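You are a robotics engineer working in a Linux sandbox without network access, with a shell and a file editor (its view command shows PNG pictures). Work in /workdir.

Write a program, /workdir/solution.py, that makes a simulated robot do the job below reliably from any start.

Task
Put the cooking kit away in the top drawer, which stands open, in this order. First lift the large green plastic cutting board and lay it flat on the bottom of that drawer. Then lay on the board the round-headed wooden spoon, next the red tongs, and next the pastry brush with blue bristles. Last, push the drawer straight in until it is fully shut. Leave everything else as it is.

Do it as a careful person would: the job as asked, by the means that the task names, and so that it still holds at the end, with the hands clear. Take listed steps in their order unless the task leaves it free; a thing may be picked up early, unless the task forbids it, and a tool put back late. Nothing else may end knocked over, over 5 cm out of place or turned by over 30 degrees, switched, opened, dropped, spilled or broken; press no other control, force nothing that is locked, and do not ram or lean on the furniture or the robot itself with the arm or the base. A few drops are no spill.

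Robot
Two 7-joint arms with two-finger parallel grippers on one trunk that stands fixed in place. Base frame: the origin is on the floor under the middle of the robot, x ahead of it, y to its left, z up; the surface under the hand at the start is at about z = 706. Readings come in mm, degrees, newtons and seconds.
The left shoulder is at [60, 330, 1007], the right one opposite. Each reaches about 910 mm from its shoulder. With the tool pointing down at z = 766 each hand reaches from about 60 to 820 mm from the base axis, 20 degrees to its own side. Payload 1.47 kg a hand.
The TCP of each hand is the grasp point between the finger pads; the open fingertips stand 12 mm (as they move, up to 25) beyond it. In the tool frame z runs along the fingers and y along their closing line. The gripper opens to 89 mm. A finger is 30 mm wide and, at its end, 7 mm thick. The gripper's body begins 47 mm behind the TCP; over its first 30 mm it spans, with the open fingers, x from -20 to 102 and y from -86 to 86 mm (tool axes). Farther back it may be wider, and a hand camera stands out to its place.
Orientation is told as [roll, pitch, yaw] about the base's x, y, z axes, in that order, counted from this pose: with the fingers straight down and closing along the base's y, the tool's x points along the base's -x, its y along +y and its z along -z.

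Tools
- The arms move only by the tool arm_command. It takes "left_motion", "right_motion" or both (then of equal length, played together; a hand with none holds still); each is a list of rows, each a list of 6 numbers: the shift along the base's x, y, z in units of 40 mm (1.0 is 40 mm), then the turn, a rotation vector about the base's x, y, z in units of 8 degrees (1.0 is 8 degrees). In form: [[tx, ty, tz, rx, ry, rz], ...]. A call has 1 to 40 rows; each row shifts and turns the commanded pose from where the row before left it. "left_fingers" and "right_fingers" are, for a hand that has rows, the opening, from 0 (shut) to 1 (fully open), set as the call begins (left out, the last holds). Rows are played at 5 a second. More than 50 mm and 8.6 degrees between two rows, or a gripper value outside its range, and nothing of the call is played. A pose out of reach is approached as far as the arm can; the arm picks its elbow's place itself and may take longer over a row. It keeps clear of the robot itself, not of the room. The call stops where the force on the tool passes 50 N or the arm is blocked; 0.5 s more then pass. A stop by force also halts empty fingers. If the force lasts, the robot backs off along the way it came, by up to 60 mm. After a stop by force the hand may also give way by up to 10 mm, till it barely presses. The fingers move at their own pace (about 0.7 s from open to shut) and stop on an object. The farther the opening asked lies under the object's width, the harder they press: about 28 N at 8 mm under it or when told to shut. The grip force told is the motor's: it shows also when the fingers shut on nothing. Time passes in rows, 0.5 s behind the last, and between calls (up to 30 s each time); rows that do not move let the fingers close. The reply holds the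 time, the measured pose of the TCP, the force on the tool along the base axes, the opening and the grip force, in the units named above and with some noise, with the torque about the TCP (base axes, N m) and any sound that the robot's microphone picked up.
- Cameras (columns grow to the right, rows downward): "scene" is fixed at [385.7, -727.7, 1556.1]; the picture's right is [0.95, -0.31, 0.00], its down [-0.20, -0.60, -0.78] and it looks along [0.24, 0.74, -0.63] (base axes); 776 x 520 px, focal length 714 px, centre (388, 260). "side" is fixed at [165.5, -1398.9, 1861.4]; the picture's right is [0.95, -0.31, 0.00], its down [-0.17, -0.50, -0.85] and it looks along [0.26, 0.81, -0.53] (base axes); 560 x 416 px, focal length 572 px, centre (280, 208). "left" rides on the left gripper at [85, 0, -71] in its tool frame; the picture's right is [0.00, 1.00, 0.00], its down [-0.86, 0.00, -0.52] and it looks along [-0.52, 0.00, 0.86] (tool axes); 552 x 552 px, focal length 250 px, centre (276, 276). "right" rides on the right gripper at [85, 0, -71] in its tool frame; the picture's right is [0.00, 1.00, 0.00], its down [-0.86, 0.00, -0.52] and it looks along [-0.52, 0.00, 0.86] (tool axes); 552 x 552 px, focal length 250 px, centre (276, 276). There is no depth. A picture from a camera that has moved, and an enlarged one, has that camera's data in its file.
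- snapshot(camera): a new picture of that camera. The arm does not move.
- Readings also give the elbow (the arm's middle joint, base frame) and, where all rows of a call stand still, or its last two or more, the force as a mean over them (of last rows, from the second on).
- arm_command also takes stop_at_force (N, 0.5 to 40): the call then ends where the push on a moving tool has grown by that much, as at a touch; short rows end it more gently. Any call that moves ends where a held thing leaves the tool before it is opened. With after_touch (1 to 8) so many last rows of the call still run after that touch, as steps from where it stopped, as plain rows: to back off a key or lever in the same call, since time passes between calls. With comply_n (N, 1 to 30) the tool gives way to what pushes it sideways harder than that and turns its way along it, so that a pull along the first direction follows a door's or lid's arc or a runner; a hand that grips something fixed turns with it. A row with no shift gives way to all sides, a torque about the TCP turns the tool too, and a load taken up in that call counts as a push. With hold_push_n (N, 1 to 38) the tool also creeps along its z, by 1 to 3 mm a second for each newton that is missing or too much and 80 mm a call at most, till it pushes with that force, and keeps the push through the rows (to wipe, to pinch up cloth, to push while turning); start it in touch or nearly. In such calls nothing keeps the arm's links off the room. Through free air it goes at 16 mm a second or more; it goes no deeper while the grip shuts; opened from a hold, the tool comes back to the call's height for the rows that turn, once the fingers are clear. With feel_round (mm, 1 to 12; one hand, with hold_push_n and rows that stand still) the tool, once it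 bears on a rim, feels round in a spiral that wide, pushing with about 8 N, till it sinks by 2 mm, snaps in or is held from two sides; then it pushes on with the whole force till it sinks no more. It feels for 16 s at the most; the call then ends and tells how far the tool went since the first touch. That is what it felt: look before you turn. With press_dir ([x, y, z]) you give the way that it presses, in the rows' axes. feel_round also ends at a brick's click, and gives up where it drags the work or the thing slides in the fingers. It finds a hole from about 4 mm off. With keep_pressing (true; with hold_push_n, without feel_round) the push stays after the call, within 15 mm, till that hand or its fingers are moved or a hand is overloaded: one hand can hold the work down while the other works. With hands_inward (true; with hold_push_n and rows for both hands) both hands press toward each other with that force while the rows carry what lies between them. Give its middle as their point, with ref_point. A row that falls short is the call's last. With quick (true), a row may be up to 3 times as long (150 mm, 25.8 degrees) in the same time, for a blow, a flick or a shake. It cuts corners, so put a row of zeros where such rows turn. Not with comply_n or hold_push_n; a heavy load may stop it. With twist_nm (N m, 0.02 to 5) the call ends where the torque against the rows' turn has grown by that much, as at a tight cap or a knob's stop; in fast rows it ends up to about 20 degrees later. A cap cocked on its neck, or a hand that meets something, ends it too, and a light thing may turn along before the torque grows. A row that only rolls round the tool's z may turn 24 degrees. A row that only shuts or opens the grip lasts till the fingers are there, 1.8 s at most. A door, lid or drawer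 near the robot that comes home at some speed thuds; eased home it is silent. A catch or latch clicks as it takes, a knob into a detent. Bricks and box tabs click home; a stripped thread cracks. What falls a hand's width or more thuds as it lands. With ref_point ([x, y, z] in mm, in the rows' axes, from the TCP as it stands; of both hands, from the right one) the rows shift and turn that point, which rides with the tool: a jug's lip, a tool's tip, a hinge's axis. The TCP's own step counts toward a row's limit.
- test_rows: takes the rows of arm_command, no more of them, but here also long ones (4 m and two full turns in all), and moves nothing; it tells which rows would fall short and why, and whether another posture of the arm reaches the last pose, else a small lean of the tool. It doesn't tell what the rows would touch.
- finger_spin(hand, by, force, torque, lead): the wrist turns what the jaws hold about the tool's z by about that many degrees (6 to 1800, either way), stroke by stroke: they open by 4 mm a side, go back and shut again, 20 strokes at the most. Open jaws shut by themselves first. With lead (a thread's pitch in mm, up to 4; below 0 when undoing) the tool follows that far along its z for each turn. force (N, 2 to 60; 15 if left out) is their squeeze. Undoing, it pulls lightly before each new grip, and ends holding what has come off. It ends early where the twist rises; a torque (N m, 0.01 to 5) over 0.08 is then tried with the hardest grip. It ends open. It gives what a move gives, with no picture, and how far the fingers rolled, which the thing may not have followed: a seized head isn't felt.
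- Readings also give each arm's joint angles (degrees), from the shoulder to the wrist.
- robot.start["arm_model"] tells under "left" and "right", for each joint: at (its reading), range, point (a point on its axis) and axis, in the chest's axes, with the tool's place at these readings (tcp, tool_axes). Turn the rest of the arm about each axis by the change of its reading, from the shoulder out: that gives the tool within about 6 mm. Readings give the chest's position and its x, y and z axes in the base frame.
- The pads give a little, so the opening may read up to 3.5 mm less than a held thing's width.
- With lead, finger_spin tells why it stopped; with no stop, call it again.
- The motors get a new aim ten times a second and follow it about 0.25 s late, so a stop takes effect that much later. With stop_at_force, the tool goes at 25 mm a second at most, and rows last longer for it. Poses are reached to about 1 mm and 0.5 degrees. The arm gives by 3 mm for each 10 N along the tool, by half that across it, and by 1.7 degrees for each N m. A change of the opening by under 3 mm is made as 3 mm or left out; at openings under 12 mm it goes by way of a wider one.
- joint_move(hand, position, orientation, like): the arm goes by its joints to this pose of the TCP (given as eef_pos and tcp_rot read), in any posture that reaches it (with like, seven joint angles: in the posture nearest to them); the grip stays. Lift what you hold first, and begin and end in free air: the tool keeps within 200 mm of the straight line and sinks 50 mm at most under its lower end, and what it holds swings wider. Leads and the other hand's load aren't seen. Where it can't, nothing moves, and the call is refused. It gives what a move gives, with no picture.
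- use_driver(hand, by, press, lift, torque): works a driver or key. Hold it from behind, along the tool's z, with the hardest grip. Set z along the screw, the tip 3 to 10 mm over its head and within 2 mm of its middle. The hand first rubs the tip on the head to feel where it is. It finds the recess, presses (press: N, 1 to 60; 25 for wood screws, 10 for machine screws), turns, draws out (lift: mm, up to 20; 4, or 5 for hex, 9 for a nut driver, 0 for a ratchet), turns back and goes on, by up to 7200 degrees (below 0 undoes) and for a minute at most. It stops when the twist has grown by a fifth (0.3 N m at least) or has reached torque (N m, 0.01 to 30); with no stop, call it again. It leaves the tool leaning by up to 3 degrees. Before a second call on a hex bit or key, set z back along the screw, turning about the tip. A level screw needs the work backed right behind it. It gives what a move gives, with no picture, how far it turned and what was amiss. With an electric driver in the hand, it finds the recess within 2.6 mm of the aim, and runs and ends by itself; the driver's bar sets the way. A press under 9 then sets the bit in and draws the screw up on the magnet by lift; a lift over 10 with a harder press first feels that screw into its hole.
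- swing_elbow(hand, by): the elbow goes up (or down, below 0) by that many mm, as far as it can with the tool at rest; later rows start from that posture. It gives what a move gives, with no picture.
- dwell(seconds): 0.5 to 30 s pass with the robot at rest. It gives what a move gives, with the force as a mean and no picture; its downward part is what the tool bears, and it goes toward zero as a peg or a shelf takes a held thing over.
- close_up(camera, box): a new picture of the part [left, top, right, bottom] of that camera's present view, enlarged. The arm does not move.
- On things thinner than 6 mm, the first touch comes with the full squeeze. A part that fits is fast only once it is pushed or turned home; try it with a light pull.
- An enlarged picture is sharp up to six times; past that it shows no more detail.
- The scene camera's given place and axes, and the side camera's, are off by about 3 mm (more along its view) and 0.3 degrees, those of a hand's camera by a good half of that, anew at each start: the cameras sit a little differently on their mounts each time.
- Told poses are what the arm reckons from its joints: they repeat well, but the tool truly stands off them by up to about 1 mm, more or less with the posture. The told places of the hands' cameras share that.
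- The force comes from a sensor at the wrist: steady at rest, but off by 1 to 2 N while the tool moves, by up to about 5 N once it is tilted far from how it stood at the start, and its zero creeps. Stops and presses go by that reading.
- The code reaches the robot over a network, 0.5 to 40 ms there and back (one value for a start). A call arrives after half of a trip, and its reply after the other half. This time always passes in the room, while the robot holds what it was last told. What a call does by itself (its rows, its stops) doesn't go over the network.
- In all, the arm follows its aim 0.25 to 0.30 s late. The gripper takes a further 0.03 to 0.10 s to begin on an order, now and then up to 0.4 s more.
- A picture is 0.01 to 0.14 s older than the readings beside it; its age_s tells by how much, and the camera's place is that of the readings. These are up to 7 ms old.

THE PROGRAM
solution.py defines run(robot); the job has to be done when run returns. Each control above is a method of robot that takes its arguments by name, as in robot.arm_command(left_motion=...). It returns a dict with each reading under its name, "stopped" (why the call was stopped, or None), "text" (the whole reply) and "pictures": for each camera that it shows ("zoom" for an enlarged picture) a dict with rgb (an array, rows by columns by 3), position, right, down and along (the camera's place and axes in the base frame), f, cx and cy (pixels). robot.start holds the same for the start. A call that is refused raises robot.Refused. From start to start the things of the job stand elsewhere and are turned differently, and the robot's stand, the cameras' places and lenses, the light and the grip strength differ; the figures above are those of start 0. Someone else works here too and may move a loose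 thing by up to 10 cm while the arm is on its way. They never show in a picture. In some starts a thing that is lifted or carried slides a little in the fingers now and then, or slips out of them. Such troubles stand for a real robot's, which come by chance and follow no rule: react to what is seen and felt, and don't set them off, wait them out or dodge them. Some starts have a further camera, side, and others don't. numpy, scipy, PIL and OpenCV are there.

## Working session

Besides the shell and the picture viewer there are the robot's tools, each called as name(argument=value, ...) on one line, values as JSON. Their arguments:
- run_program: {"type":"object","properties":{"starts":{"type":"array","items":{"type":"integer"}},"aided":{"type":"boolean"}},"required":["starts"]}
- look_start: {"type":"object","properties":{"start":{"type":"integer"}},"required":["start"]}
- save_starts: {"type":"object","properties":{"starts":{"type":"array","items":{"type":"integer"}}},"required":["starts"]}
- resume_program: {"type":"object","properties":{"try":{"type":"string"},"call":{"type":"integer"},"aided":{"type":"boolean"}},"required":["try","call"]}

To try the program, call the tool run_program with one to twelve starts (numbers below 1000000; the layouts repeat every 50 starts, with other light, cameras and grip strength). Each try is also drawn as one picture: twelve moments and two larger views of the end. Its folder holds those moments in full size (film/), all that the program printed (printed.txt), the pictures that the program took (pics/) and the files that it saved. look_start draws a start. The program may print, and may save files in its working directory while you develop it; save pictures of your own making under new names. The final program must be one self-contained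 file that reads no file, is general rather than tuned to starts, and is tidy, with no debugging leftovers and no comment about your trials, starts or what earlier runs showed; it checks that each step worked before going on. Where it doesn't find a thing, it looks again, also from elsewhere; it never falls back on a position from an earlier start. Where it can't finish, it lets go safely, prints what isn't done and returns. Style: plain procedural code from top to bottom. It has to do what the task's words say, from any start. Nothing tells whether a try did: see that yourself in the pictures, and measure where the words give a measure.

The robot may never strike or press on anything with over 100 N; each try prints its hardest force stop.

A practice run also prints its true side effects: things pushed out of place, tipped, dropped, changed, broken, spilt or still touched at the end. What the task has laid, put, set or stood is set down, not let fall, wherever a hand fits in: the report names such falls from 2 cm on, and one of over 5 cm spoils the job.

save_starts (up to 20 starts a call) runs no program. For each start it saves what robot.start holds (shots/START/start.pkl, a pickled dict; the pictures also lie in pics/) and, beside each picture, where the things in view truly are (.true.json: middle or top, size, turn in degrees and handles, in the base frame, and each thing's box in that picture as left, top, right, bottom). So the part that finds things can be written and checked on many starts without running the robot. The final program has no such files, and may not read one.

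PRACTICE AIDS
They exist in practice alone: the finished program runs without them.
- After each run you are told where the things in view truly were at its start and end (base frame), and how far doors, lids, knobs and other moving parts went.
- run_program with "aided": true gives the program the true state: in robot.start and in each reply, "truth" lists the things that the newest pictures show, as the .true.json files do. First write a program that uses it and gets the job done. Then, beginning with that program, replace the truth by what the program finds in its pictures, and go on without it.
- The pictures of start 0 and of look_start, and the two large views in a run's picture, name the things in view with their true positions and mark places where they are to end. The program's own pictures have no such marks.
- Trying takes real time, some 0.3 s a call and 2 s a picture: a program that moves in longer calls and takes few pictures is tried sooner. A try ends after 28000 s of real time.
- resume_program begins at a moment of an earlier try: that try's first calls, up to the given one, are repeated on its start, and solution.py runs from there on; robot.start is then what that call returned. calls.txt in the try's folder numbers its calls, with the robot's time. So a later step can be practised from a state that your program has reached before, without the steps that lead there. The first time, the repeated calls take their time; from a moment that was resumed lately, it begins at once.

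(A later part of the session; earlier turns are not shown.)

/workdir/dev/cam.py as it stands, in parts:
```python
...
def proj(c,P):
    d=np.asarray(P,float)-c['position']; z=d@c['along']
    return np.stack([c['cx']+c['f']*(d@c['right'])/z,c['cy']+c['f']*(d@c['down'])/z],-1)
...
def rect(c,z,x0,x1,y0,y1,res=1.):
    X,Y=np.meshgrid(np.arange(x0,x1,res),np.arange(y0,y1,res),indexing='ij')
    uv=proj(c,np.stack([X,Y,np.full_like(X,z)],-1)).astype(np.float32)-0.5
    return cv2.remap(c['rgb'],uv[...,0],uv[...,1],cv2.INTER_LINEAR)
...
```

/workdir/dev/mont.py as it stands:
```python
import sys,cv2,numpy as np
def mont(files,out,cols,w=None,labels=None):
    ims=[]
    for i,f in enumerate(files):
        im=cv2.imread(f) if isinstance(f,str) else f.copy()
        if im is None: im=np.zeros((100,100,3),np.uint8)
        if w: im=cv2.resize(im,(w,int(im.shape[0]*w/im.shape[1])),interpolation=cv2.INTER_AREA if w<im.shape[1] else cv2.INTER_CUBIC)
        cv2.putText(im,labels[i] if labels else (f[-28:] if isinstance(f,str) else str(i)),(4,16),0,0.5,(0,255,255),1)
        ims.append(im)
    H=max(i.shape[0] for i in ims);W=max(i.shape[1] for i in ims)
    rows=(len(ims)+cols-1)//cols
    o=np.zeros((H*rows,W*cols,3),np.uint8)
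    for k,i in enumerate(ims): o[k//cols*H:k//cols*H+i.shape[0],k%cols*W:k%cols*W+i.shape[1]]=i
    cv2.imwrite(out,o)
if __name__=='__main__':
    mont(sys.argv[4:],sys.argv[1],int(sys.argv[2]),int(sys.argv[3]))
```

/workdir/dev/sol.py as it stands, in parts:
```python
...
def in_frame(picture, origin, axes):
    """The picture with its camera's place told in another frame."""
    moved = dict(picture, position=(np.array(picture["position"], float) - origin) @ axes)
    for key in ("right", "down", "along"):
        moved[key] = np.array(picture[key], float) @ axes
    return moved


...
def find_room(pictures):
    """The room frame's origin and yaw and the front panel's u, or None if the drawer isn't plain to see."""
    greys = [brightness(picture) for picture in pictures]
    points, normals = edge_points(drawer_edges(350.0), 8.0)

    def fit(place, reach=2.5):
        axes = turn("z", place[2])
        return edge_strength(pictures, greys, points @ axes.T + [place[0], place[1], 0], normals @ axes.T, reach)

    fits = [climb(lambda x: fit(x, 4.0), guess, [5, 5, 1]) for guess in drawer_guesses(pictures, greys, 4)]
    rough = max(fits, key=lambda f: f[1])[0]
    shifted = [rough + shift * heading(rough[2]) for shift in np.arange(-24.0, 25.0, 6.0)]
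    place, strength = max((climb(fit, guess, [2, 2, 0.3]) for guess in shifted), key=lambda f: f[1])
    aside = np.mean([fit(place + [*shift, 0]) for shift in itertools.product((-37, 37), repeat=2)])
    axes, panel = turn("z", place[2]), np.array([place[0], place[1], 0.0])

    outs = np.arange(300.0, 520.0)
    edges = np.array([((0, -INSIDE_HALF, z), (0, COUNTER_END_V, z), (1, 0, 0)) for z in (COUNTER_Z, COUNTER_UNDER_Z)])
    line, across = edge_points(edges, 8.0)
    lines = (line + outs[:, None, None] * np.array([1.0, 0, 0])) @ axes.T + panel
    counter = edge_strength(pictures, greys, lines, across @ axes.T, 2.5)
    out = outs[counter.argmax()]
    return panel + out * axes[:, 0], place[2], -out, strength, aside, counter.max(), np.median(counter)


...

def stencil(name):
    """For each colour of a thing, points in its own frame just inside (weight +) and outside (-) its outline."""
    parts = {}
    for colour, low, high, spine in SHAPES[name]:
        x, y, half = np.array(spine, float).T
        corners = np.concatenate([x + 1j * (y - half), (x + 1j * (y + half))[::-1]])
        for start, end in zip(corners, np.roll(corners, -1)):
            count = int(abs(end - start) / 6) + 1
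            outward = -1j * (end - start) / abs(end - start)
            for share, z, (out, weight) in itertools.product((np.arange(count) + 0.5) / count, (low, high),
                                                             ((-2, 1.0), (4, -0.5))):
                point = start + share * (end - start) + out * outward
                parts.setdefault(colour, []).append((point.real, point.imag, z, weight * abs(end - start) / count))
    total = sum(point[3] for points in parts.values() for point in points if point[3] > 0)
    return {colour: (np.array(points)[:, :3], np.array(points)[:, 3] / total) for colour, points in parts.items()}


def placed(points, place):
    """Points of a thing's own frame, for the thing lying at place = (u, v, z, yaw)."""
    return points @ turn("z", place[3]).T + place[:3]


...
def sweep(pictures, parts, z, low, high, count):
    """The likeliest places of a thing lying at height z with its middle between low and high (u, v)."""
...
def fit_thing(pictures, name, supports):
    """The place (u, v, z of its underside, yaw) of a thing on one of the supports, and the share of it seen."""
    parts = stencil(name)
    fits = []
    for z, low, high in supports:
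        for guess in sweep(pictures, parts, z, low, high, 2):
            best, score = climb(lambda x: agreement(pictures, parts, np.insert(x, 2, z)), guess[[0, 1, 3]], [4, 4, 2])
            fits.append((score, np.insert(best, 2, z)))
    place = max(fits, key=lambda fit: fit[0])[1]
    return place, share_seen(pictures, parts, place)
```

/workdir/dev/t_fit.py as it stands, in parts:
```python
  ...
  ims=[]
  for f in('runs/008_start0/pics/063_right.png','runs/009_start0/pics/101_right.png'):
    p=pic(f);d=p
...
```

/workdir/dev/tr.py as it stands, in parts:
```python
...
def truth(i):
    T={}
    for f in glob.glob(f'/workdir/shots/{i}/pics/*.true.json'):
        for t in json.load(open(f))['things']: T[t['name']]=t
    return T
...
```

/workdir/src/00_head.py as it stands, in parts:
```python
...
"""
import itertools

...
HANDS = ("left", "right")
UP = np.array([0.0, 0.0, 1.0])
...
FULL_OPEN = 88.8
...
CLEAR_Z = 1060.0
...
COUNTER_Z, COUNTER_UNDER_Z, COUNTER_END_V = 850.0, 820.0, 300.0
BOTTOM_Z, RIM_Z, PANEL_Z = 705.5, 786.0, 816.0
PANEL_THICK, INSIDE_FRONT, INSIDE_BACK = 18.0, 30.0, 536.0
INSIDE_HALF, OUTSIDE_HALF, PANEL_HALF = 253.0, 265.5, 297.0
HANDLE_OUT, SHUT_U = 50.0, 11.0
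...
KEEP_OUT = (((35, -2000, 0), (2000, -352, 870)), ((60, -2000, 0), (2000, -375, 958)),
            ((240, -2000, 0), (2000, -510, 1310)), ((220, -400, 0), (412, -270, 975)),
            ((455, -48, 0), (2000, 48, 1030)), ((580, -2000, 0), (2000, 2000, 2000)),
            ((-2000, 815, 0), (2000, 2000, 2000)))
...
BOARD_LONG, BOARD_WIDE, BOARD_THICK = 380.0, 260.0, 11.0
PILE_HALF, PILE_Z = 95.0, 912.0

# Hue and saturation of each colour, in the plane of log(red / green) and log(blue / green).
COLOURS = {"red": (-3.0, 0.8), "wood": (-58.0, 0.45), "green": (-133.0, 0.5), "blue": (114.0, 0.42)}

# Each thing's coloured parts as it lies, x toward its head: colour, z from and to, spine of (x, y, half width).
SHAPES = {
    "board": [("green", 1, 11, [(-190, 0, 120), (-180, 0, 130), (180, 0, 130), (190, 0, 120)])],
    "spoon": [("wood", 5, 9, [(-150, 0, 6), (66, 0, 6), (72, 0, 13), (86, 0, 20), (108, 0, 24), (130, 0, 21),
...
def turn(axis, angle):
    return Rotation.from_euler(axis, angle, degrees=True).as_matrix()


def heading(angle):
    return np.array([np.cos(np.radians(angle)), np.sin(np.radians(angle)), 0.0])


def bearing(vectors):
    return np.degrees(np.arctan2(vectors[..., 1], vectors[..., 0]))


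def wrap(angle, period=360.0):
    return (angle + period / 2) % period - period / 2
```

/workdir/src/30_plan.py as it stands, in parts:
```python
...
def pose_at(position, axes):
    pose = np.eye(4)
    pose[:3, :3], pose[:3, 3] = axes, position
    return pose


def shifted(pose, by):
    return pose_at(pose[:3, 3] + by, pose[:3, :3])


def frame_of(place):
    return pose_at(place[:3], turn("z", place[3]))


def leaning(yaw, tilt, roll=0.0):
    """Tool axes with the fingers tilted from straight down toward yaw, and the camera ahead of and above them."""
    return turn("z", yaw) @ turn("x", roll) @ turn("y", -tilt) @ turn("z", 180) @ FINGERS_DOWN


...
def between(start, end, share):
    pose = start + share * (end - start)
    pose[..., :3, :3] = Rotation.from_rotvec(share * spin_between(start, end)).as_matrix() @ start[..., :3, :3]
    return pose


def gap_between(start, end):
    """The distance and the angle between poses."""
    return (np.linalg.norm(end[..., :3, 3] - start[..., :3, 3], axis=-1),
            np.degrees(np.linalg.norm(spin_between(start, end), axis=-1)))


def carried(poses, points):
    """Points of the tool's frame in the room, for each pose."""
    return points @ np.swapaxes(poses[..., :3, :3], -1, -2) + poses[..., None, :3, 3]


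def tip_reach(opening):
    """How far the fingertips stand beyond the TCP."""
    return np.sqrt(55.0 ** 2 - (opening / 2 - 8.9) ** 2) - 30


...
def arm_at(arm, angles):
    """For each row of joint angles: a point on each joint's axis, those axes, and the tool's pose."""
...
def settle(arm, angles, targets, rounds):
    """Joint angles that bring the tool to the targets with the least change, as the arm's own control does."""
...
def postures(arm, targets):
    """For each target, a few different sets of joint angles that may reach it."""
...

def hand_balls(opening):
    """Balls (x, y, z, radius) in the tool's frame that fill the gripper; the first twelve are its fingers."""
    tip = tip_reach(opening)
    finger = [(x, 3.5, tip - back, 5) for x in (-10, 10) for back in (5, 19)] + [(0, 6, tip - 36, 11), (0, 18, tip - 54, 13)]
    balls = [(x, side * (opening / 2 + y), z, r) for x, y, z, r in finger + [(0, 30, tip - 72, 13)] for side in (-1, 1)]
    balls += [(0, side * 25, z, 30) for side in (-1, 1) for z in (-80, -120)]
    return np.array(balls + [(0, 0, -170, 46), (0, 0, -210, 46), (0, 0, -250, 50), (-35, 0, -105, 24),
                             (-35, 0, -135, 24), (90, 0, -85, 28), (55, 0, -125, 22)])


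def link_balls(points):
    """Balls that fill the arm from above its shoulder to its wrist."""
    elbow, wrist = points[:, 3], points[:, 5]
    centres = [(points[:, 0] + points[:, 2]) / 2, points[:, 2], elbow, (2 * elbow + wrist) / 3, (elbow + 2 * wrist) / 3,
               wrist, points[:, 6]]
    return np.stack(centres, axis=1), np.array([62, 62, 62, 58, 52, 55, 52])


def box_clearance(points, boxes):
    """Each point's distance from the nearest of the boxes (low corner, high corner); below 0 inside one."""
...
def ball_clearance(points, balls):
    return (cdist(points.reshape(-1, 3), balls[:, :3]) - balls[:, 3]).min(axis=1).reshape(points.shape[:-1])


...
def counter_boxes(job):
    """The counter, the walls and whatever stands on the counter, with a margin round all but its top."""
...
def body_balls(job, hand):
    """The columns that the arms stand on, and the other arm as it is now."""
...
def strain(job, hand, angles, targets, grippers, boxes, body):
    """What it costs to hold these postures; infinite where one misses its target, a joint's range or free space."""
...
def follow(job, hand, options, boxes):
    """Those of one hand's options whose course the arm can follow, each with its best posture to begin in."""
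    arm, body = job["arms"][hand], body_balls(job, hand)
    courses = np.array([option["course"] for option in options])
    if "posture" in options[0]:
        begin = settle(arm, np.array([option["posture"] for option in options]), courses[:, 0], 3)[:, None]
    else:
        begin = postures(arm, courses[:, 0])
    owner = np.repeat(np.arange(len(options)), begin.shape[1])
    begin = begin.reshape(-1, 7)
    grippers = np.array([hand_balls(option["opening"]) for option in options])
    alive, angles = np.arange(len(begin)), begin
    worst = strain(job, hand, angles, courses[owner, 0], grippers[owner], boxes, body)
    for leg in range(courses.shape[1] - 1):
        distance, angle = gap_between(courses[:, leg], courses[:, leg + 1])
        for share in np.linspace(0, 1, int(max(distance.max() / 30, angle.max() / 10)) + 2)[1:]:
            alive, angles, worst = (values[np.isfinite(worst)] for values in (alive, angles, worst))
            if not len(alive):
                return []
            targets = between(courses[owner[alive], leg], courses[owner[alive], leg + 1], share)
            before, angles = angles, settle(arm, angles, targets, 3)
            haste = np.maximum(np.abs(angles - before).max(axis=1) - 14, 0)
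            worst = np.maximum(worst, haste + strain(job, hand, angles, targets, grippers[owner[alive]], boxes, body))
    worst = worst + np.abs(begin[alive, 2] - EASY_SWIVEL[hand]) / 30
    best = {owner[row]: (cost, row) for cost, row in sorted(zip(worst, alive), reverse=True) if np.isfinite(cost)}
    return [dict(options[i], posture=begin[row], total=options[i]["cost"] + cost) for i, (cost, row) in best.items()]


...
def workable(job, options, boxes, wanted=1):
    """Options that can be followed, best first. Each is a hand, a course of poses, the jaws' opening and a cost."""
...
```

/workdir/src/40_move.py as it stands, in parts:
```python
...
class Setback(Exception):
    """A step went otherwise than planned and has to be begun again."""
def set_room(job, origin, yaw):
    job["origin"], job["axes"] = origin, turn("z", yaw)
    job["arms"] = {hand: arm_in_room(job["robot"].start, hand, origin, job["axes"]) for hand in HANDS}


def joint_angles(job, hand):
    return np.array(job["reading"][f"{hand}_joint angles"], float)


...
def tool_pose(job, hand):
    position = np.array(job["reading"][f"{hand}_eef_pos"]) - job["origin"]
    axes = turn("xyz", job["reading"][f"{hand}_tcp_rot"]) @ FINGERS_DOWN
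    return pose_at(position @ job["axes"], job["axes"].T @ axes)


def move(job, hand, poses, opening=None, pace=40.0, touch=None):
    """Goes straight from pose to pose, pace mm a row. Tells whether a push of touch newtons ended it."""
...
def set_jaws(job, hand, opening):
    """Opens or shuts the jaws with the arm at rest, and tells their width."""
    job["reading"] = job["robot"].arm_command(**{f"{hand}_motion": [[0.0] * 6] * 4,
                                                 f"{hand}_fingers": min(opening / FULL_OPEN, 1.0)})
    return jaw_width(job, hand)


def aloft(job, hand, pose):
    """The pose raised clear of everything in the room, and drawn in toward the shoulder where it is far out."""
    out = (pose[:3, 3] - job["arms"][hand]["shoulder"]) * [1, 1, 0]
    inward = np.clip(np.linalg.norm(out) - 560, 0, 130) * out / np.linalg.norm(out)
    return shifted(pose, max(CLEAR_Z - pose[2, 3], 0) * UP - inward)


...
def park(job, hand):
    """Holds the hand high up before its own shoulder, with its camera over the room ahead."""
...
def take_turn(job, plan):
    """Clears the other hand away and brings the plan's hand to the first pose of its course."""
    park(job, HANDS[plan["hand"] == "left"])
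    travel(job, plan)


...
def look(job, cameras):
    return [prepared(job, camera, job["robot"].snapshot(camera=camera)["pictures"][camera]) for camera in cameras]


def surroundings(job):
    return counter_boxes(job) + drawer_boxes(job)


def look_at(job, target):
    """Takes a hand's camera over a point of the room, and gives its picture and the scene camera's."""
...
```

```bash
cd /workdir; cat > src/50_steps.py <<'E'


# ---------------------------------------------------------------- keeping track of things

def find_drawer(job):
    """Sets the room frame by the open drawer, looking from ever more places till it is plain to see."""
    robot = job["robot"]
    pictures = [robot.start["pictures"][camera] for camera in (*HANDS, "scene")]
    for hand in HANDS:
        park(job, hand)
    for swing in (0, 35, -35):
        for hand in HANDS if swing else ():
            pose = tool_pose(job, hand)
            move(job, hand, [pose_at(pose[:3, 3], leaning(swing, 35))])
        pictures += [robot.snapshot(camera=camera)["pictures"][camera] for camera in (*HANDS, "scene")]
        room = find_room([in_frame(picture, np.zeros(3), np.eye(3)) for picture in pictures])
        if room:
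            origin, yaw, job["panel"] = room
            set_room(job, origin, yaw)
            return True
    return False


def supports(job, name):
    """Where a thing may lie: each level, with the low and high corner of the area for its middle."""
    drawer = (job["panel"] + INSIDE_FRONT, -INSIDE_HALF), (40, INSIDE_HALF)
    if name == "board":
        return [(PILE_Z, (0, -200), (420, COUNTER_END_V)), (BOTTOM_Z, *drawer)]
    levels = [(COUNTER_Z, (-20, -420), (550, COUNTER_END_V)), (BOTTOM_Z + BOARD_THICK, *drawer)]
    return levels + [(PILE_Z, job["pile"] - PILE_HALF, job["pile"] + PILE_HALF)] * ("pile" in job)


def survey(job, pictures):
    """Notes the place of each thing that the pictures show well, and gives the names of those."""
    seen = []
    for name in ("board", *UTENSILS):
        place, share = fit_thing(pictures, name, supports(job, name))
        if share > WELL_SEEN:
            job["places"][name] = place
            seen.append(name)
    return seen


def find(job, name):
    """A thing's present place: by the fixed cameras, else by a hand's, taken over one spot after another."""
    spots = [job["places"][name][:3]] if name in job["places"] else []
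    spots += [(150, -120, COUNTER_Z), (-170, 0, BOTTOM_Z), (330, -60, COUNTER_Z), (150, 150, COUNTER_Z)]
    if name in survey(job, look(job, job["fixed cameras"])):
        return job["places"][name]
    for spot in spots:
        if name in survey(job, look_at(job, np.array(spot, float))):
            return job["places"][name]
    raise Setback(f"the {name} is nowhere to be seen")


def outline(name):
    """Points round a thing's top and underside, in its own frame."""
    return np.vstack([points[weights > 0] for points, weights in stencil(name).values()])[::7]


def utensil_boxes(job, but=None):
    """Small boxes that fill the utensils where they were last seen."""
    points = [placed(outline(name)[::3], place) for name, place in job["places"].items() if name not in ("board", but)]
    return [(point - [7, 7, 30], point + [7, 7, 7]) for point in np.vstack(points)] if points else []


# ---------------------------------------------------------------- the board

def board_option(job, hand, side, along, end_u, end_v):
    """A course that takes the board by its near edge and leaves that edge at end_u, end_v on the drawer's bottom."""
    place = job["places"]["board"]
    facing = wrap(place[3] + 90, 180)
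    ahead, left = heading(facing), heading(facing + 90)
    edge = place[:3] - BOARD_WIDE / 2 * ahead + along * left + (BOARD_THICK / 2 - 2) * UP

    def level(yaw, pitch):
        return leaning(yaw, 90 - pitch) @ turn("z", 90 * side)

    def by_far_edge(u, v, z, pitch):
        axes = level(0, pitch)
        return pose_at([u, v + along, z] - (BOARD_WIDE - BOARD_BITE) * axes[:, 2], axes)

    def by_lower_tip(u, z, pitch):
        axes = level(0, pitch)
        upward = np.cross(axes[:, 2], [0, 1, 0])
        tip = np.array([u, end_v + along, z])
        return pose_at(tip - tip_reach(BOARD_LET_GO) * axes[:, 2] + (BOARD_LET_GO / 2 + 7) * upward, axes)

    ready, nip = (pose_at(edge + by * ahead + rise * UP, level(facing, 4)) for by, rise in ((-60, 4), (2, 0)))
    course = [aloft(job, hand, pose_at(edge - 110 * ahead, level(facing, 30))), ready, nip,
              pose_at(edge + 2 * ahead + 40 * UP, level(facing, 1)),
              by_far_edge(170, (2 * edge[1] + end_v) / 3 - along * 2 / 3, PILE_Z + 35, 6),
              by_far_edge(60, (edge[1] + 2 * end_v) / 3 - along / 3, PILE_Z + 15, 16),
              by_far_edge(end_u + 190, end_v, COUNTER_Z + 35, 30),
              by_far_edge(end_u + 192, end_v, BOTTOM_Z + 45, 40), by_far_edge(end_u + 192, end_v, BOTTOM_Z - 15, 40),
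              by_lower_tip(end_u, BOTTOM_Z + 12, 40), by_lower_tip(end_u, BOTTOM_Z + 4, 62),
              by_lower_tip(end_u - 12, BOTTOM_Z + 60, 62)]
    course.append(aloft(job, hand, course[-1]))
    return {"hand": hand, "course": course, "opening": [BOARD_OPEN] * 3 + [BOARD_THICK] * 6 + [BOARD_LET_GO] * 4,
            "cost": abs(along) + abs(end_u + 262) + abs(end_v) / 4, "choice": (hand, side, along, end_u, end_v)}


def grip_board(job, hand, ready, nip):
    """Nips the little that overhangs the pile, draws the board out by it, and grips it again deeply."""
    ahead = heading(bearing(nip[:3, 2]))
    flat = pose_at(nip[:3, 3], Rotation.from_rotvec(-3 * np.cross(UP, ahead), degrees=True).as_matrix() @ nip[:3, :3])
    move(job, hand, [ready])
    if move(job, hand, [nip], pace=8, touch=5):
        move(job, hand, [ready], pace=20)
        raise Setback("the fingers met something before the board's edge")
    move(job, hand, [shifted(flat, UP)], opening=0, pace=2)
    if abs(set_jaws(job, hand, 0) - BOARD_THICK) > 5:
        set_jaws(job, hand, BOARD_OPEN)
        move(job, hand, [ready], pace=20)
        raise Setback("the fingers didn't close on the board")
    move(job, hand, [shifted(flat, (2 - BOARD_BITE) * ahead + 2 * UP)], pace=7)
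    move(job, hand, [shifted(nip, (2 - BOARD_BITE) * ahead - UP)], opening=BOARD_OPEN, pace=1)
    move(job, hand, [shifted(nip, -UP)], pace=8, touch=6)
    move(job, hand, [flat], opening=0, pace=2)
    if abs(set_jaws(job, hand, 0) - BOARD_THICK) > 5:
        set_jaws(job, hand, BOARD_OPEN)
        move(job, hand, [shifted(ready, -BOARD_BITE * ahead)], pace=20)
        raise Setback("the fingers didn't close on the board")


def board_is_in(job):
    corners = placed(outline("board"), job["places"]["board"])
    return corners[:, 2].max() < RIM_Z and np.abs(corners[:, 1]).max() < INSIDE_HALF + 5


def stow_board(job):
    place = find(job, "board")
    job.setdefault("pile", place[:2])
    if "board" not in survey(job, look_at(job, place[:3] - [60, 0, 0])):
        raise Setback("the board isn't where it seemed to be")
    if board_is_in(job):
        return True
    choices = itertools.product(HANDS, (1, -1), (0, -15, 15, -30, 30), (-262, -250, -238), (0, -35, 35))
    boxes = surroundings(job) + utensil_boxes(job)
    plans = workable(job, [board_option(job, *choice) for choice in choices], boxes)
    if not plans:
        raise Setback("neither arm can take the board where it lies")
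    hand = plans[0]["hand"]
    _, ready, nip, lifted, *way, touch, low, tipped, out, high = plans[0]["course"]
    take_turn(job, plans[0])
    move(job, hand, [ready], opening=BOARD_OPEN, pace=25)
    grip_board(job, hand, ready, nip)
    move(job, hand, [lifted], pace=7)
    move(job, hand, way, pace=18)
    move(job, hand, [touch], pace=5, touch=2.5)
    pose = tool_pose(job, hand)
    back, upward = -pose[:3, 2], np.cross(pose[:3, 2], [0, 1, 0])
    move(job, hand, [shifted(pose, 5 * upward)], opening=22, pace=1.5)
    move(job, hand, [shifted(pose, 22 * upward + 20 * back)], opening=BOARD_LET_GO, pace=6)
    move(job, hand, [low], pace=9)
    move(job, hand, [tipped], pace=10)
    move(job, hand, [out, high], pace=25)
    return False
E
cat > src/60_utensils.py <<'E'


# ---------------------------------------------------------------- the utensils

def half_width(name, low, high):
    """The greatest half width of a thing between two points of its length."""
    points = outline(name)
    return np.abs(points[(points[:, 0] > low) & (points[:, 0] < high), 1]).max(initial=0) + 2


def grip_options(job, name, hands):
    """Ways to take a utensil from above: the hand leans along it, and the fingertips just clear what it lies on."""
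    place, (first, last, balance) = job["places"][name], GRIP_RANGE[name]
    options = []
    for x in np.arange(first, last + 1, 15.0):
        width = 2 * half_width(name, x - 22, x + 22)
        opening = min(width + 16, FULL_OPEN)
        for hand, end, tilt in itertools.product(hands, (0, 180), (0, 15, 30, 40, 50, 60)):
            axes = leaning(place[3] + end, tilt)
            lowest = placed(np.array([x, 0, 1.5]), place)
            grip = pose_at(lowest - axes @ [-15 if tilt else 0, 0, tip_reach(12)], axes)
            hover = shifted(grip, 75 * UP - tilt / 3 * heading(place[3] + end))
            options.append({"hand": hand, "course": [aloft(job, hand, hover), hover, grip], "opening": opening,
                            "cost": abs(x - balance) / 4 + abs(tilt - 15) / 5, "x": x})
    return options


def finger_room(job, name, option):
    """How far the open hand, about to grip, stays from the other utensils."""
    balls = hand_balls(option["opening"])
    clearance = box_clearance(carried(option["course"][2], balls[:, :3]), utensil_boxes(job, but=name))
    return (clearance - balls[:, 3]).min() + 5


def slots(job, name):
    """The places on the board that are meant for this utensil, with a cost for each."""
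    board = job["places"]["board"]
    facing = wrap(board[3] + 90, 180)
    return [(np.array([*(board[:3] + (SLOT[name] - inward) * heading(facing) + along * heading(facing + 90)
                         + BOARD_THICK * UP), facing + end]), inward + abs(along) / 5)
            for end in (-90, 90) for inward in (0, 12) for along in (0, -25, 25)]


def stages(job, name, hand):
    """Free places on the counter that are nearer to this hand's shoulder than the utensil is now."""
    place, shoulder = job["places"][name], job["arms"][hand]["shoulder"]
    boxes = counter_boxes(job)[1:] + utensil_boxes(job, but=name)
    points, found = outline(name), []
    for u, v, swing in itertools.product(range(70, 330, 30), range(-240, 200, 30), (0, -15, 15, -35, 35, -60, 60, -90, 90)):
        stage = np.array([u, v, COUNTER_Z, place[3] + swing])
        gain = np.linalg.norm(place[:2] - shoulder[:2]) - np.linalg.norm(stage[:2] - shoulder[:2])
        if gain > 40 and placed(points, stage)[:, 0].min() > -40:
            askew = abs(wrap(stage[3] - bearing(stage[:3] - shoulder), 180))
            found.append((stage, (askew + abs(swing) / 3) / 5 - min(gain, 200) / 5))
    room = box_clearance(np.array([placed(points, stage) for stage, _ in found]), boxes).min(axis=1) if found else []
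    return sorted((stage for stage, free in zip(found, room) if free > 18), key=lambda stage: stage[1])[:10]


def carry_options(job, name, grip, goals, lifts):
    """A grip's course carried on to each goal, at each height from which the utensil clears all on its way."""
    place, pose = job["places"][name], grip["course"][2]
    hold = np.linalg.inv(frame_of(place)) @ pose
    load = carried(np.linalg.inv(hold), outline(name)[::3])
    boxes, options = surroundings(job), []
    for (goal, cost), lift in itertools.product(goals, lifts):
        down = frame_of(goal) @ hold
        rise = max(place[2], goal[2]) + lift - place[2]
        lifted = shifted(pose, rise * UP)
        above = shifted(down, (lifted - down)[2, 3] * UP)
        gate = between(lifted, above, 0.5)
        if goal[2] < RIM_Z < place[2]:
            gate = shifted(lifted, [min(place[0], 30) - place[0], np.clip(place[1], -130, 130) - place[1], 0])
        way = [between(a, b, share) for a, b in ((lifted, gate), (gate, above), (above, down))
               for share in np.linspace(0, 0.95, 8)]
        if box_clearance(carried(np.array(way), load), boxes).min() > 0:
            course = grip["course"] + [lifted, gate, above, down, shifted(above, 40 * UP)]
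            options.append(dict(grip, course=course, cost=grip["total"] + cost + lift / 10, goal=goal))
    return options


def plan_carry(job, name, hand=None):
    """The best way to lay a utensil on the board, else nearer by; with a hand given, from where that hand stands."""
    options = grip_options(job, name, [hand] if hand else HANDS)
    for option in options:
        option["cost"] += 6 * max(4 - finger_room(job, name, option), 0)
        if hand:
            option["course"][0], option["posture"] = tool_pose(job, hand), joint_angles(job, hand)
            distance, angle = gap_between(*option["course"][:2])
            option["cost"] += min(distance / 5 + angle, 25)
    boxes = surroundings(job)
    grips = workable(job, options, boxes, wanted=24)[:24]
    if not hand:
        grips = [{key: value for key, value in grip.items() if key != "posture"} for grip in grips]
    goals = slots(job, name)
    plans = workable(job, [o for grip in grips for o in carry_options(job, name, grip, goals, (50, 90, 140))], boxes)
    if not plans:
        goals = {own: stages(job, name, own) for own in {grip["hand"] for grip in grips}}
        options = [o for grip in grips for o in carry_options(job, name, grip, goals[grip["hand"]], (15, 45, 90))]
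        plans = workable(job, options, boxes)
    return plans[0] if plans else None


def hover_over(job, name, plan):
    """Goes over the utensil and looks, till the plan made from that look begins right where the hand is."""
    hand = plan["hand"]
    take_turn(job, plan)
    for _ in range(4):
        move(job, hand, [plan["course"][1]], opening=FULL_OPEN)
        if name not in survey(job, look(job, [hand, "scene"])):
            raise Setback(f"the {name} isn't where it was")
        plan = plan_carry(job, name, hand)
        if not plan:
            break
        if gap_between(*plan["course"][:2])[0] < 25:
            return plan
    raise Setback(f"the {name} can't be taken from here")


def carry(job, name, plan):
    hand = plan["hand"]
    _, hover, grip, lifted, gate, above, down, away = plan["course"]
    move(job, hand, [hover, shifted(grip, 35 * UP)], opening=plan["opening"], pace=15)
    if move(job, hand, [grip], pace=6, touch=3) and (tool_pose(job, hand) - grip)[2, 3] > 3:
        raise Setback(f"the fingers met something above the {name}")
    if set_jaws(job, hand, 0) < 5:
        set_jaws(job, hand, plan["opening"])
        raise Setback(f"the fingers missed the {name}")
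    move(job, hand, [lifted], pace=12)
    move(job, hand, [gate, above, shifted(down, 15 * UP)], pace=25)
    move(job, hand, [shifted(down, -0.5 * UP)], pace=4, touch=3)
    set_jaws(job, hand, plan["opening"])
    job["places"][name] = plan["goal"]
    move(job, hand, [shifted(down, 35 * UP)], pace=12)
    move(job, hand, [away])


def lies_on_board(job, name):
    points = carried(np.linalg.inv(frame_of(job["places"]["board"])), placed(outline(name), job["places"][name]))
    return bool((np.abs(points) < [BOARD_LONG / 2, BOARD_WIDE / 2, 50]).all())


def stow_utensil(job, name):
    find(job, name)
    plan = plan_carry(job, name)
    if not plan:
        raise Setback(f"neither arm can reach the {name}")
    plan = hover_over(job, name, plan)
    carry(job, name, plan)
    set_jaws(job, plan["hand"], FULL_OPEN)
    if name not in survey(job, look(job, [plan["hand"], "scene"])):
        find(job, name)
    rise(job, plan["hand"])
    return lies_on_board(job, name)
E
cat > src/70_run.py <<'E'


# ---------------------------------------------------------------- the drawer

def shut_option(job, hand, v, yaw, first_tilt):
    """A course on which the shut fingers' tips push the front panel straight in."""
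    def by_tip(u, z, tilt):
        axes = leaning(yaw, tilt)
        return pose_at([u, v, z] - axes @ [15, 0, tip_reach(0)], axes)

    start, z = job["panel"] - 25, PANEL_Z - 26
    course = [by_tip(start, CLEAR_Z, first_tilt), by_tip(start, z, first_tilt), by_tip(min(start + 60, -40), z, first_tilt),
              by_tip(-40, z, 52), by_tip(SHUT_U + 18, z, 52), by_tip(-60, z, 52), by_tip(-130, CLEAR_Z, 45)]
    return {"hand": hand, "course": course, "opening": 0, "cost": abs(v) / 10 + abs(yaw) / 3 + abs(first_tilt - 15) / 5}


def shut_drawer(job):
    choices = itertools.product(HANDS, (0, -60, 60, -130, 130), (0, -20, 20, -40, 40), (15, 0, 30))
    plans = workable(job, [shut_option(job, *choice) for choice in choices], [counter_boxes(job)[0]] + list(KEEP_OUT))
    if not plans:
        raise Setback("neither arm can push the drawer")
    hand = plans[0]["hand"]
    _, before, begun, near, home, back, high = plans[0]["course"]
    take_turn(job, plans[0])
    move(job, hand, [shifted(before, 45 * UP)], opening=0)
    if move(job, hand, [before], pace=6, touch=4):
        job["panel"] -= 25
        raise Setback("the fingers met the drawer's top")
    move(job, hand, [begun], pace=6)
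    move(job, hand, [near], pace=14)
    touched = move(job, hand, [home], pace=4, touch=8)
    job["panel"] = carried(tool_pose(job, hand), np.array([[15, 0, tip_reach(0)]]))[0, 0]
    move(job, hand, [back], pace=15)
    move(job, hand, [high])
    return touched and job["panel"] > SHUT_U - 12


# ---------------------------------------------------------------- the job

def run(robot):
    job = {"robot": robot, "reading": robot.start, "places": {},
           "fixed cameras": [camera for camera in robot.start["pictures"] if camera not in HANDS]}
    set_room(job, np.zeros(3), 0.0)
    steps = [("find the drawer", find_drawer, ()), ("lay the board in the drawer", stow_board, ())]
    steps += [(f"lay the {name} on the board", stow_utensil, (name,)) for name in UTENSILS]
    steps += [("shut the drawer", shut_drawer, ())]
    for number, (task, step, arguments) in enumerate(steps):
        for _ in range(ATTEMPTS):
            try:
                if step(job, *arguments):
                    print(f"Done: {task}.")
                    break
            except (Setback, robot.Refused) as setback:
                print(f"Setback: {setback}.")
                for hand in HANDS:
                    rise(job, hand)
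        else:
            print("Not done: " + "; ".join(task for task, _, _ in steps[number:]) + ".")
            break
    for hand in HANDS:
        park(job, hand)
E
python3 - <<'E'
s=open('/workdir/src/00_head.py').read()
s=s.replace('''PILE_HALF, PILE_Z = 95.0, 912.0
''','''PILE_HALF, PILE_Z = 95.0, 912.0
BOARD_OPEN, BOARD_BITE, BOARD_LET_GO = 30.0, 42.0, 58.0

UTENSILS = ("spoon", "tongs", "brush")
GRIP_RANGE = {"spoon": (-140, 40, 40), "tongs": (-100, 35, -25), "brush": (-85, 20, 10)}
SLOT = {"spoon": 52.0, "tongs": -26.0, "brush": -98.0}
WELL_SEEN, ATTEMPTS = 0.58, 6
''')
open('/workdir/src/00_head.py','w').write(s)
s=open('/workdir/src/10_see.py').read()
s=s.replace('''    out = outs[counter.argmax()]
    return panel + out * axes[:, 0], place[2], -out, strength, aside, counter.max(), np.median(counter)
''','''    if strength < aside + 0.12 or counter.max() < np.median(counter) + 0.15:
        return None
    out = outs[counter.argmax()]
    return panel + out * axes[:, 0], place[2], -out
''')
open('/workdir/src/10_see.py','w').write(s)
s=open('/workdir/src/20_things.py').read()
s=s.replace('''((-2, 1.0), (4, -0.5))''','''((-2, 1.0), (-max(0.6 * half.min(), 2), 1.0), (4, -1.0))''').replace("sweep(pictures, parts, z, low, high, 2)","sweep(pictures, parts, z, low, high, 3)")
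s=s.replace('def stencil','@functools.cache\ndef stencil')
open('/workdir/src/20_things.py','w').write(s)
s=open('/workdir/src/00_head.py').read()
s=s.replace('import itertools','import functools\nimport itertools')
open('/workdir/src/00_head.py','w').write(s)
s=open('/workdir/src/30_plan.py').read()
s=s.replace('''    grippers = np.array([hand_balls(option["opening"]) for option in options])
''','''    grippers = np.array([[hand_balls(w) for w in np.broadcast_to(o["opening"], courses.shape[1])] for o in options])
''').replace("courses[owner, 0], grippers[owner],","courses[owner, 0], grippers[owner, 0],").replace('''            worst = np.maximum(worst, haste + strain(job, hand, angles, targets, grippers[owner[alive]], boxes, body))
''','''            gripper = grippers[owner[alive], leg + 1]
            worst = np.maximum(worst, haste + strain(job, hand, angles, targets, gripper, boxes, body))
''').replace("def hand_balls","@functools.cache\ndef hand_balls")
open('/workdir/src/30_plan.py','w').write(s)
E
python3 --version; cat src/*.py > dev/sol.py
cat > dev/fake.py <<'E'
import sys,time; sys.path.insert(0,'/workdir/dev')
import sol; from sol import *; from tr import *; from wire import W
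np.set_printoptions(precision=1,suppress=True,linewidth=170)
N={'board':'plastic board','spoon':'wooden spoon','tongs':'tongs','brush':'pastry brush'}
class Rb: pass
def fake(i):
    s=start(i);o,R=W(i);o=o+R[:,0]*157;T=truth(i);y0=np.degrees(np.arctan2(R[1,0],R[0,0]))
    rb=Rb();rb.start=s;job={'robot':rb,'reading':dict(s),'places':{},'panel':-439.}
    set_room(job,o,y0)
    for n in N:
        t=T[N[n]];c=(t['centre']-o)@R;yaw=t['yaw']-y0
        if n=='tongs': c=c-turn('z',yaw)@[10,14,0]
        job['places'][n]=np.array([c[0],c[1],912 if n=='board' else 850,yaw])
    job['pile']=job['places']['board'][:2].copy()
    def trav(job,plan): job['reading'][plan['hand']+'_joint angles']=plan['posture']
    sol.travel=trav
    for h in HANDS: park(job,h)
    return job
E
cat > dev/t_plan.py <<'E'
from fake import *
for i in map(int,sys.argv[1:]):
    job=fake(i);t=time.time()
    if i==0:
        for h in HANDS: print(job['reading'][h+'_joint angles'])
    ch=itertools.product(HANDS, (1, -1), (0, -15, 15, -30, 30), (-262, -250, -238), (0, -35, 35))
    P=workable(job,[board_option(job,*c) for c in ch],surroundings(job)+utensil_boxes(job))
    print(i,'board',(P[0]['choice'],round(P[0]['total']),P[0]['posture']) if P else None,round(time.time()-t,1))
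    job['places']['board']=np.array([-124,0,705.5,90.])
    for n in UTENSILS:
        t=time.time();p=plan_carry(job,n)
        print('   ',n,(p['hand'],p['x'],round(np.degrees(np.arccos(-p['course'][2][2,2]))),p['goal'],round(p['course'][3][2,3]-p['course'][2][2,3]),round(p['total']),p['posture']) if p else None,round(time.time()-t,1))
        if p and p['goal'][2]>800:
            job['places'][n]=p['goal'];p=plan_carry(job,n);print('       then',(p['hand'],p['x'],p['goal']) if p else None)
        job['places'][n]=slots(job,n)[0][0]
    t=time.time();ch=list(itertools.product(HANDS, (0, -60, 60, -130, 130), (0, -20, 20, -40, 40), (15, 0, 30)))
    P=workable(job, [dict(shut_option(job, *c),c=c) for c in ch], [counter_boxes(job)[0]] + list(KEEP_OUT))
    print('    shut',(P[0]['c'],round(P[0]['total']),P[0]['posture']) if P else None,round(time.time()-t,1))
E
cd dev; OMP_NUM_THREADS=1 python3 t_plan.py 0 4 11 12 2>&1 | sed 's/np.float64//g; s/array//g'
```

```text
Python 3.13.15
[ 16.7 -61.1 -15.9 126.3 -11.   78.3  -6.7]
[-10.  -56.3  -7.6 126.5   8.5  77.9 -25.4]
0 board (('right', -1, 0, -262, 0), 23, ([ 46.9,  -6.5,  -3.4, 127. , -79.7,  37.5,  12.1])) 1.0
    spoon ('right', (40.0), 30, ([-72. ,   0. , 716.5, -90. ]), 90, 28, ([  8.8,  16.5,  11.2,  91.9, -17.9,  44.4,  28.5])) 2.0
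    tongs ('right', (-25.0), 15, ([-150. ,    0. ,  716.5,   90. ]), 50, 6, ([-1.7, 14. , 11. , 88.9, -5.5, 62.5, 10.4])) 2.2
    brush ('right', (5.0), 15, ([-222. ,    0. ,  716.5,   90. ]), 50, 7, ([-7. ,  9.1,  9.5, 95.2, -4.7, 61.1, 12. ])) 2.2
    shut (('right', 0, 0, 0), 6, ([ 63.2, -32.6,   1.3, 127.3,   0.7,  85.3,  64.2])) 0.3
4 board None 0.3
    spoon ('left', (40.0), 60, ([-72. ,   0. , 716.5,  90. ]), 90, 38, ([ 13.5,  19.3,  -2.3,  97.6, -75.1,  21.3,  87.5])) 2.3
    tongs ('left', (-25.0), 30, ([-150. ,    0. ,  716.5,   90. ]), 50, 9, ([  8.4,  11.9,  16.7,  97.9, -21.8,  44.7,  36. ])) 2.2
    brush None 0.3
    shut (('right', -60, 0, 0), 9, ([68.9, 12.4,  8.3, 82.5, -1.8, 85.3, 77.1])) 0.3
11 board (('right', -1, 0, -262, 0), 23, ([ 35.7,  15.6,  -2. ,  99. , -65.1,  68.6,  16.9])) 0.7
    spoon ('right', (-20.0), 40, ([-72. ,   0. , 716.5,  90. ]), 90, 48, ([ -2.5,  18.2,   4. ,  90.1, -41.8,  53. ,  73.4])) 2.2
    tongs ('right', (-25.0), 15, ([-150. ,    0. ,  716.5,   90. ]), 50, 5, ([-14.3,   6.1,   7.3,  98.2, -11. ,  64.2,  41.7])) 2.1
    brush ('right', (5.0), 15, ([-222. ,    0. ,  716.5,   90. ]), 50, 7, ([-20. ,   5.5,   7.4,  99.1,  -9.7,  63. ,  35.8])) 2.1
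    shut (('right', 0, 0, 15), 0, ([ 56.1,  18.3,   6.2,  75.5, -16.3,  90.8, 107.5])) 0.5
12 board (('left', 1, 0, -262, 0), 24, ([ 19.7,   4.6,  31.4, 115.1, -77.9,  45.1,  12.4])) 0.8
    spoon ('right', (40.0), 50, ([-72. ,   0. , 716.5,  90. ]), 50, 37, ([-21.1,  21. ,  24.4, 100.4, -24.4,  11.1,  16.8])) 1.2
    tongs ('right', (-25.0), 15, ([-150. ,    0. ,  716.5,   90. ]), 50, 6, ([  0.1,  14.6, -11. ,  88.2,   6.1,  62.8, -12.3])) 2.1
    brush ('right', (5.0), 30, ([-222. ,    0. ,  716.5,   90. ]), 50, 10, ([ -6.9,   6. ,  -8.5, 105.7,  13.1,  39.9, -23.1])) 2.1
    shut (('right', 130, 0, 0), 46, ([ 15.8, -51.8,  24.1, 133.6,  18.8,  95.4,  33.1])) 0.3
```

```bash
cd /workdir; cat >> dev/fake.py <<'E'
def why(job,opt,boxes):
    hand=opt['hand'];arm=job['arms'][hand];body=body_balls(job,hand);C=np.array(opt['course']);ws=np.broadcast_to(opt['opening'],len(C))
    for q in (postures(arm,C[:1])[0] if 'posture' not in opt else [opt['posture']]):
        q=q[None];out=[]
        for leg in range(len(C)-1):
            worst=[0,999,999,999,999];inf=['']*5
            for s in np.linspace(0,1,12):
                T=between(C[leg:leg+1],C[leg+1:leg+2],s);q=settle(arm,q,T,3)
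                P,_,t=arm_at(arm,q);sp=np.minimum(q-arm['range'][:,0],arm['range'][:,1]-q)[0];sp[3]=min(sp[3],q[0,3]-ELBOW_STRAIGHT)
                L,r=link_balls(P);g=hand_balls(ws[leg+1]);c=np.vstack([L[0],carried(t[0],g[:,:3])]);r=np.r_[r,g[:,3]]
                room=box_clearance(c,boxes)-r;b=(ball_clearance(c,body)-r)[4:]
                d=gap_between(t,T)[0][0]
                if d>2: out.append(f'{leg}:miss{d:.0f}')
                elif sp.min()<8: out.append(f'{leg}:J{sp.argmin()+1}')
                elif room.min()<0: out.append(f'{leg}:box b{room.argmin()} {room.min():.0f} {c[room.argmin()]}')
                elif b.min()<0: out.append(f'{leg}:body b{b.argmin()+4} {b.min():.0f}')
                else: continue
                break
        print('      ',q[0],out)
E
cat > /tmp/t.py <<'E'
from fake import *
job=fake(4)
for c in (('left',1,0,-262,0),('left',-1,0,-238,-35),('left',1,-30,-238,-35)):
    print(c);why(job,board_option(job,*c),surroundings(job))
import cam
o,R=W(0);o=o+R[:,0]*157
ims=[]
for f,z in (('009_start0/pics/101_right',858),('009_start0/pics/106_right',858),('008_start0/pics/063_right',858),('009_start0/pics/092_right',858)):
    p=in_frame(cam.load('/workdir/runs/'+f+'.png'),o,R);print(p['position'])
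    im=cam.rect(p,z,0,420,-480,-250,.5)[::-1,::-1,::-1].copy()
    for v in range(-460,-250,20): x=int((-250-v)*2);cv2.line(im,(x,0),(x,840),(0,0,255),1);cv2.putText(im,str(v),(x-15,40),0,.35,(0,0,255))
    for u in range(20,420,40): cv2.putText(im,str(u),(0,int((420-u)*2)),0,.4,(0,0,255))
    ims.append(im)
from mont import mont;mont(ims,'/workdir/v/a.png',4)
E
cd dev; cp /tmp/t.py t.py; OMP_NUM_THREADS=1 python3 t.py
```

```text
('left', 1, 0, -262, 0)
       [ 104.6   46.4 -130.1  122.5 -129.4  -68.7   51.8] ['0:J5', '1:J5', '2:J5', '3:J5', '4:J5', '5:body b4 -1', '6:J4']
       [ 17.9  -2.1 -15.9 154.5 247.9   1.5  23.6] ['0:J5', '1:J5', '2:J5', '3:J5', '4:J5', '5:J5', '6:J5', '7:J5', '8:J5', '9:J5', '10:J5', '11:J5']
       [  87.6    9.6  -70.7  143.4 -178.7   -6.8  108.1] ['0:J5', '1:J5', '2:J5', '3:J5', '4:J5', '5:body b4 -1', '6:J4', '9:J5', '10:J5', '11:J5']
       [-32.8  -2.1  35.  153.7 245.2   0.   27.3] ['0:J5', '1:J5', '2:J5', '3:J5', '4:J5', '5:J5', '6:J5', '7:J5', '8:J5', '9:J5', '10:J5', '11:J5']
       [ 108.8    9.5  -95.5  142.8 -168.1  -11.1   94.4] ['0:J5', '1:J5', '2:J5', '3:J5', '4:J5', '5:J4', '6:J4', '9:J5', '10:J5', '11:J5']
       [-26.6  -8.5  45.7 140.  170.3 -19.8 118.5] ['0:J5', '1:J5', '2:J5', '3:J5', '4:J5', '5:miss56', '7:J5', '8:J5', '9:J5', '11:J5']
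('left', -1, 0, -238, -35)
       [ 134.5    8.3 -125.5  158.2  -63.    -2.2 -196.2] ['0:J5', '1:J5', '2:J5', '3:J5', '4:J5', '5:J7', '6:J7', '11:J7']
       [  23.3    1.9  -15.2  150.9  261.1    3.4 -163.7] ['0:J5', '1:J5', '2:J5', '3:J5', '4:J5', '5:J5', '6:J5', '7:J5', '8:J5', '9:J5', '10:J5', '11:J5']
       [ 136.1    7.9 -127.3  157.9  -65.    -1.7 -194.5] ['0:J5', '1:J5', '2:J5', '3:J5', '4:J5', '5:J7', '6:J7', '11:J7']
       [ -27.9    2.2   36.2  151.1  261.3    5.1 -164.6] ['0:J5', '1:J5', '2:J5', '3:J5', '4:J5', '5:J5', '6:J5', '7:J5', '8:J5', '9:J5', '10:J5', '11:J5']
       [  86.7   13.5  -68.6  135.5 -168.7  -13.3  -78.8] ['0:J5', '1:J5', '2:J5', '3:J5', '4:J5', '5:J7', '6:J7', '9:J5', '10:J5', '11:J5']
       [-52.1   2.   83.8 133.3 143.7 -27.9 -29.2] ['0:J5', '1:J5', '2:J5', '3:J5', '4:J5', '5:miss53', '6:J5', '7:J5', '8:J5', '9:J5', '11:miss11']
('left', 1, -30, -238, -35)
       [  97.4   16.4  -75.9  131.6 -167.   -18.8  104.3] ['0:J5', '1:J5', '2:J5', '3:J5', '4:J5', '11:J5']
       [-43.2   4.8  57.5 150.4 267.1  10.3  13.7] ['0:J5', '1:miss7', '2:J5', '3:J5', '4:J5', '5:J5', '6:J5', '7:J5', '8:J5', '9:J5', '10:J5', '11:J5']
       [  77.8   17.7  -50.2  133.1 -184.2  -11.1  125.7] ['0:J5', '1:miss37', '2:J5', '3:J5', '4:J5', '5:miss4', '6:J5', '7:J5', '9:J5', '10:J5', '11:J5']
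       [-98.8 -18.6 119.1 134.6 204.6 -11.1  92.2] ['0:J5', '1:miss33', '2:J5', '3:J5', '4:J5', '5:miss37', '6:J5', '7:J5', '8:J5', '9:J5', '10:J5', '11:J5']
       [ 115.5   32.  -117.1  110.3 -147.6  -58.4   81. ] ['0:J5', '1:miss17', '2:J5', '3:J5', '4:J5']
       [-102.   -17.8  128.8  133.1  178.6  -11.1  122.5] ['0:J5', '1:J5', '2:J5', '3:J5', '4:J5', '5:miss2', '6:J5', '7:J5', '8:J5', '9:J5', '10:J5', '11:J5']
[ 130.8 -273.2 1018.9]
[ 110.6 -273.5 1059.2]
[  77.7 -145.5 1166. ]
[ 113.4 -176.5 1065.9]
```

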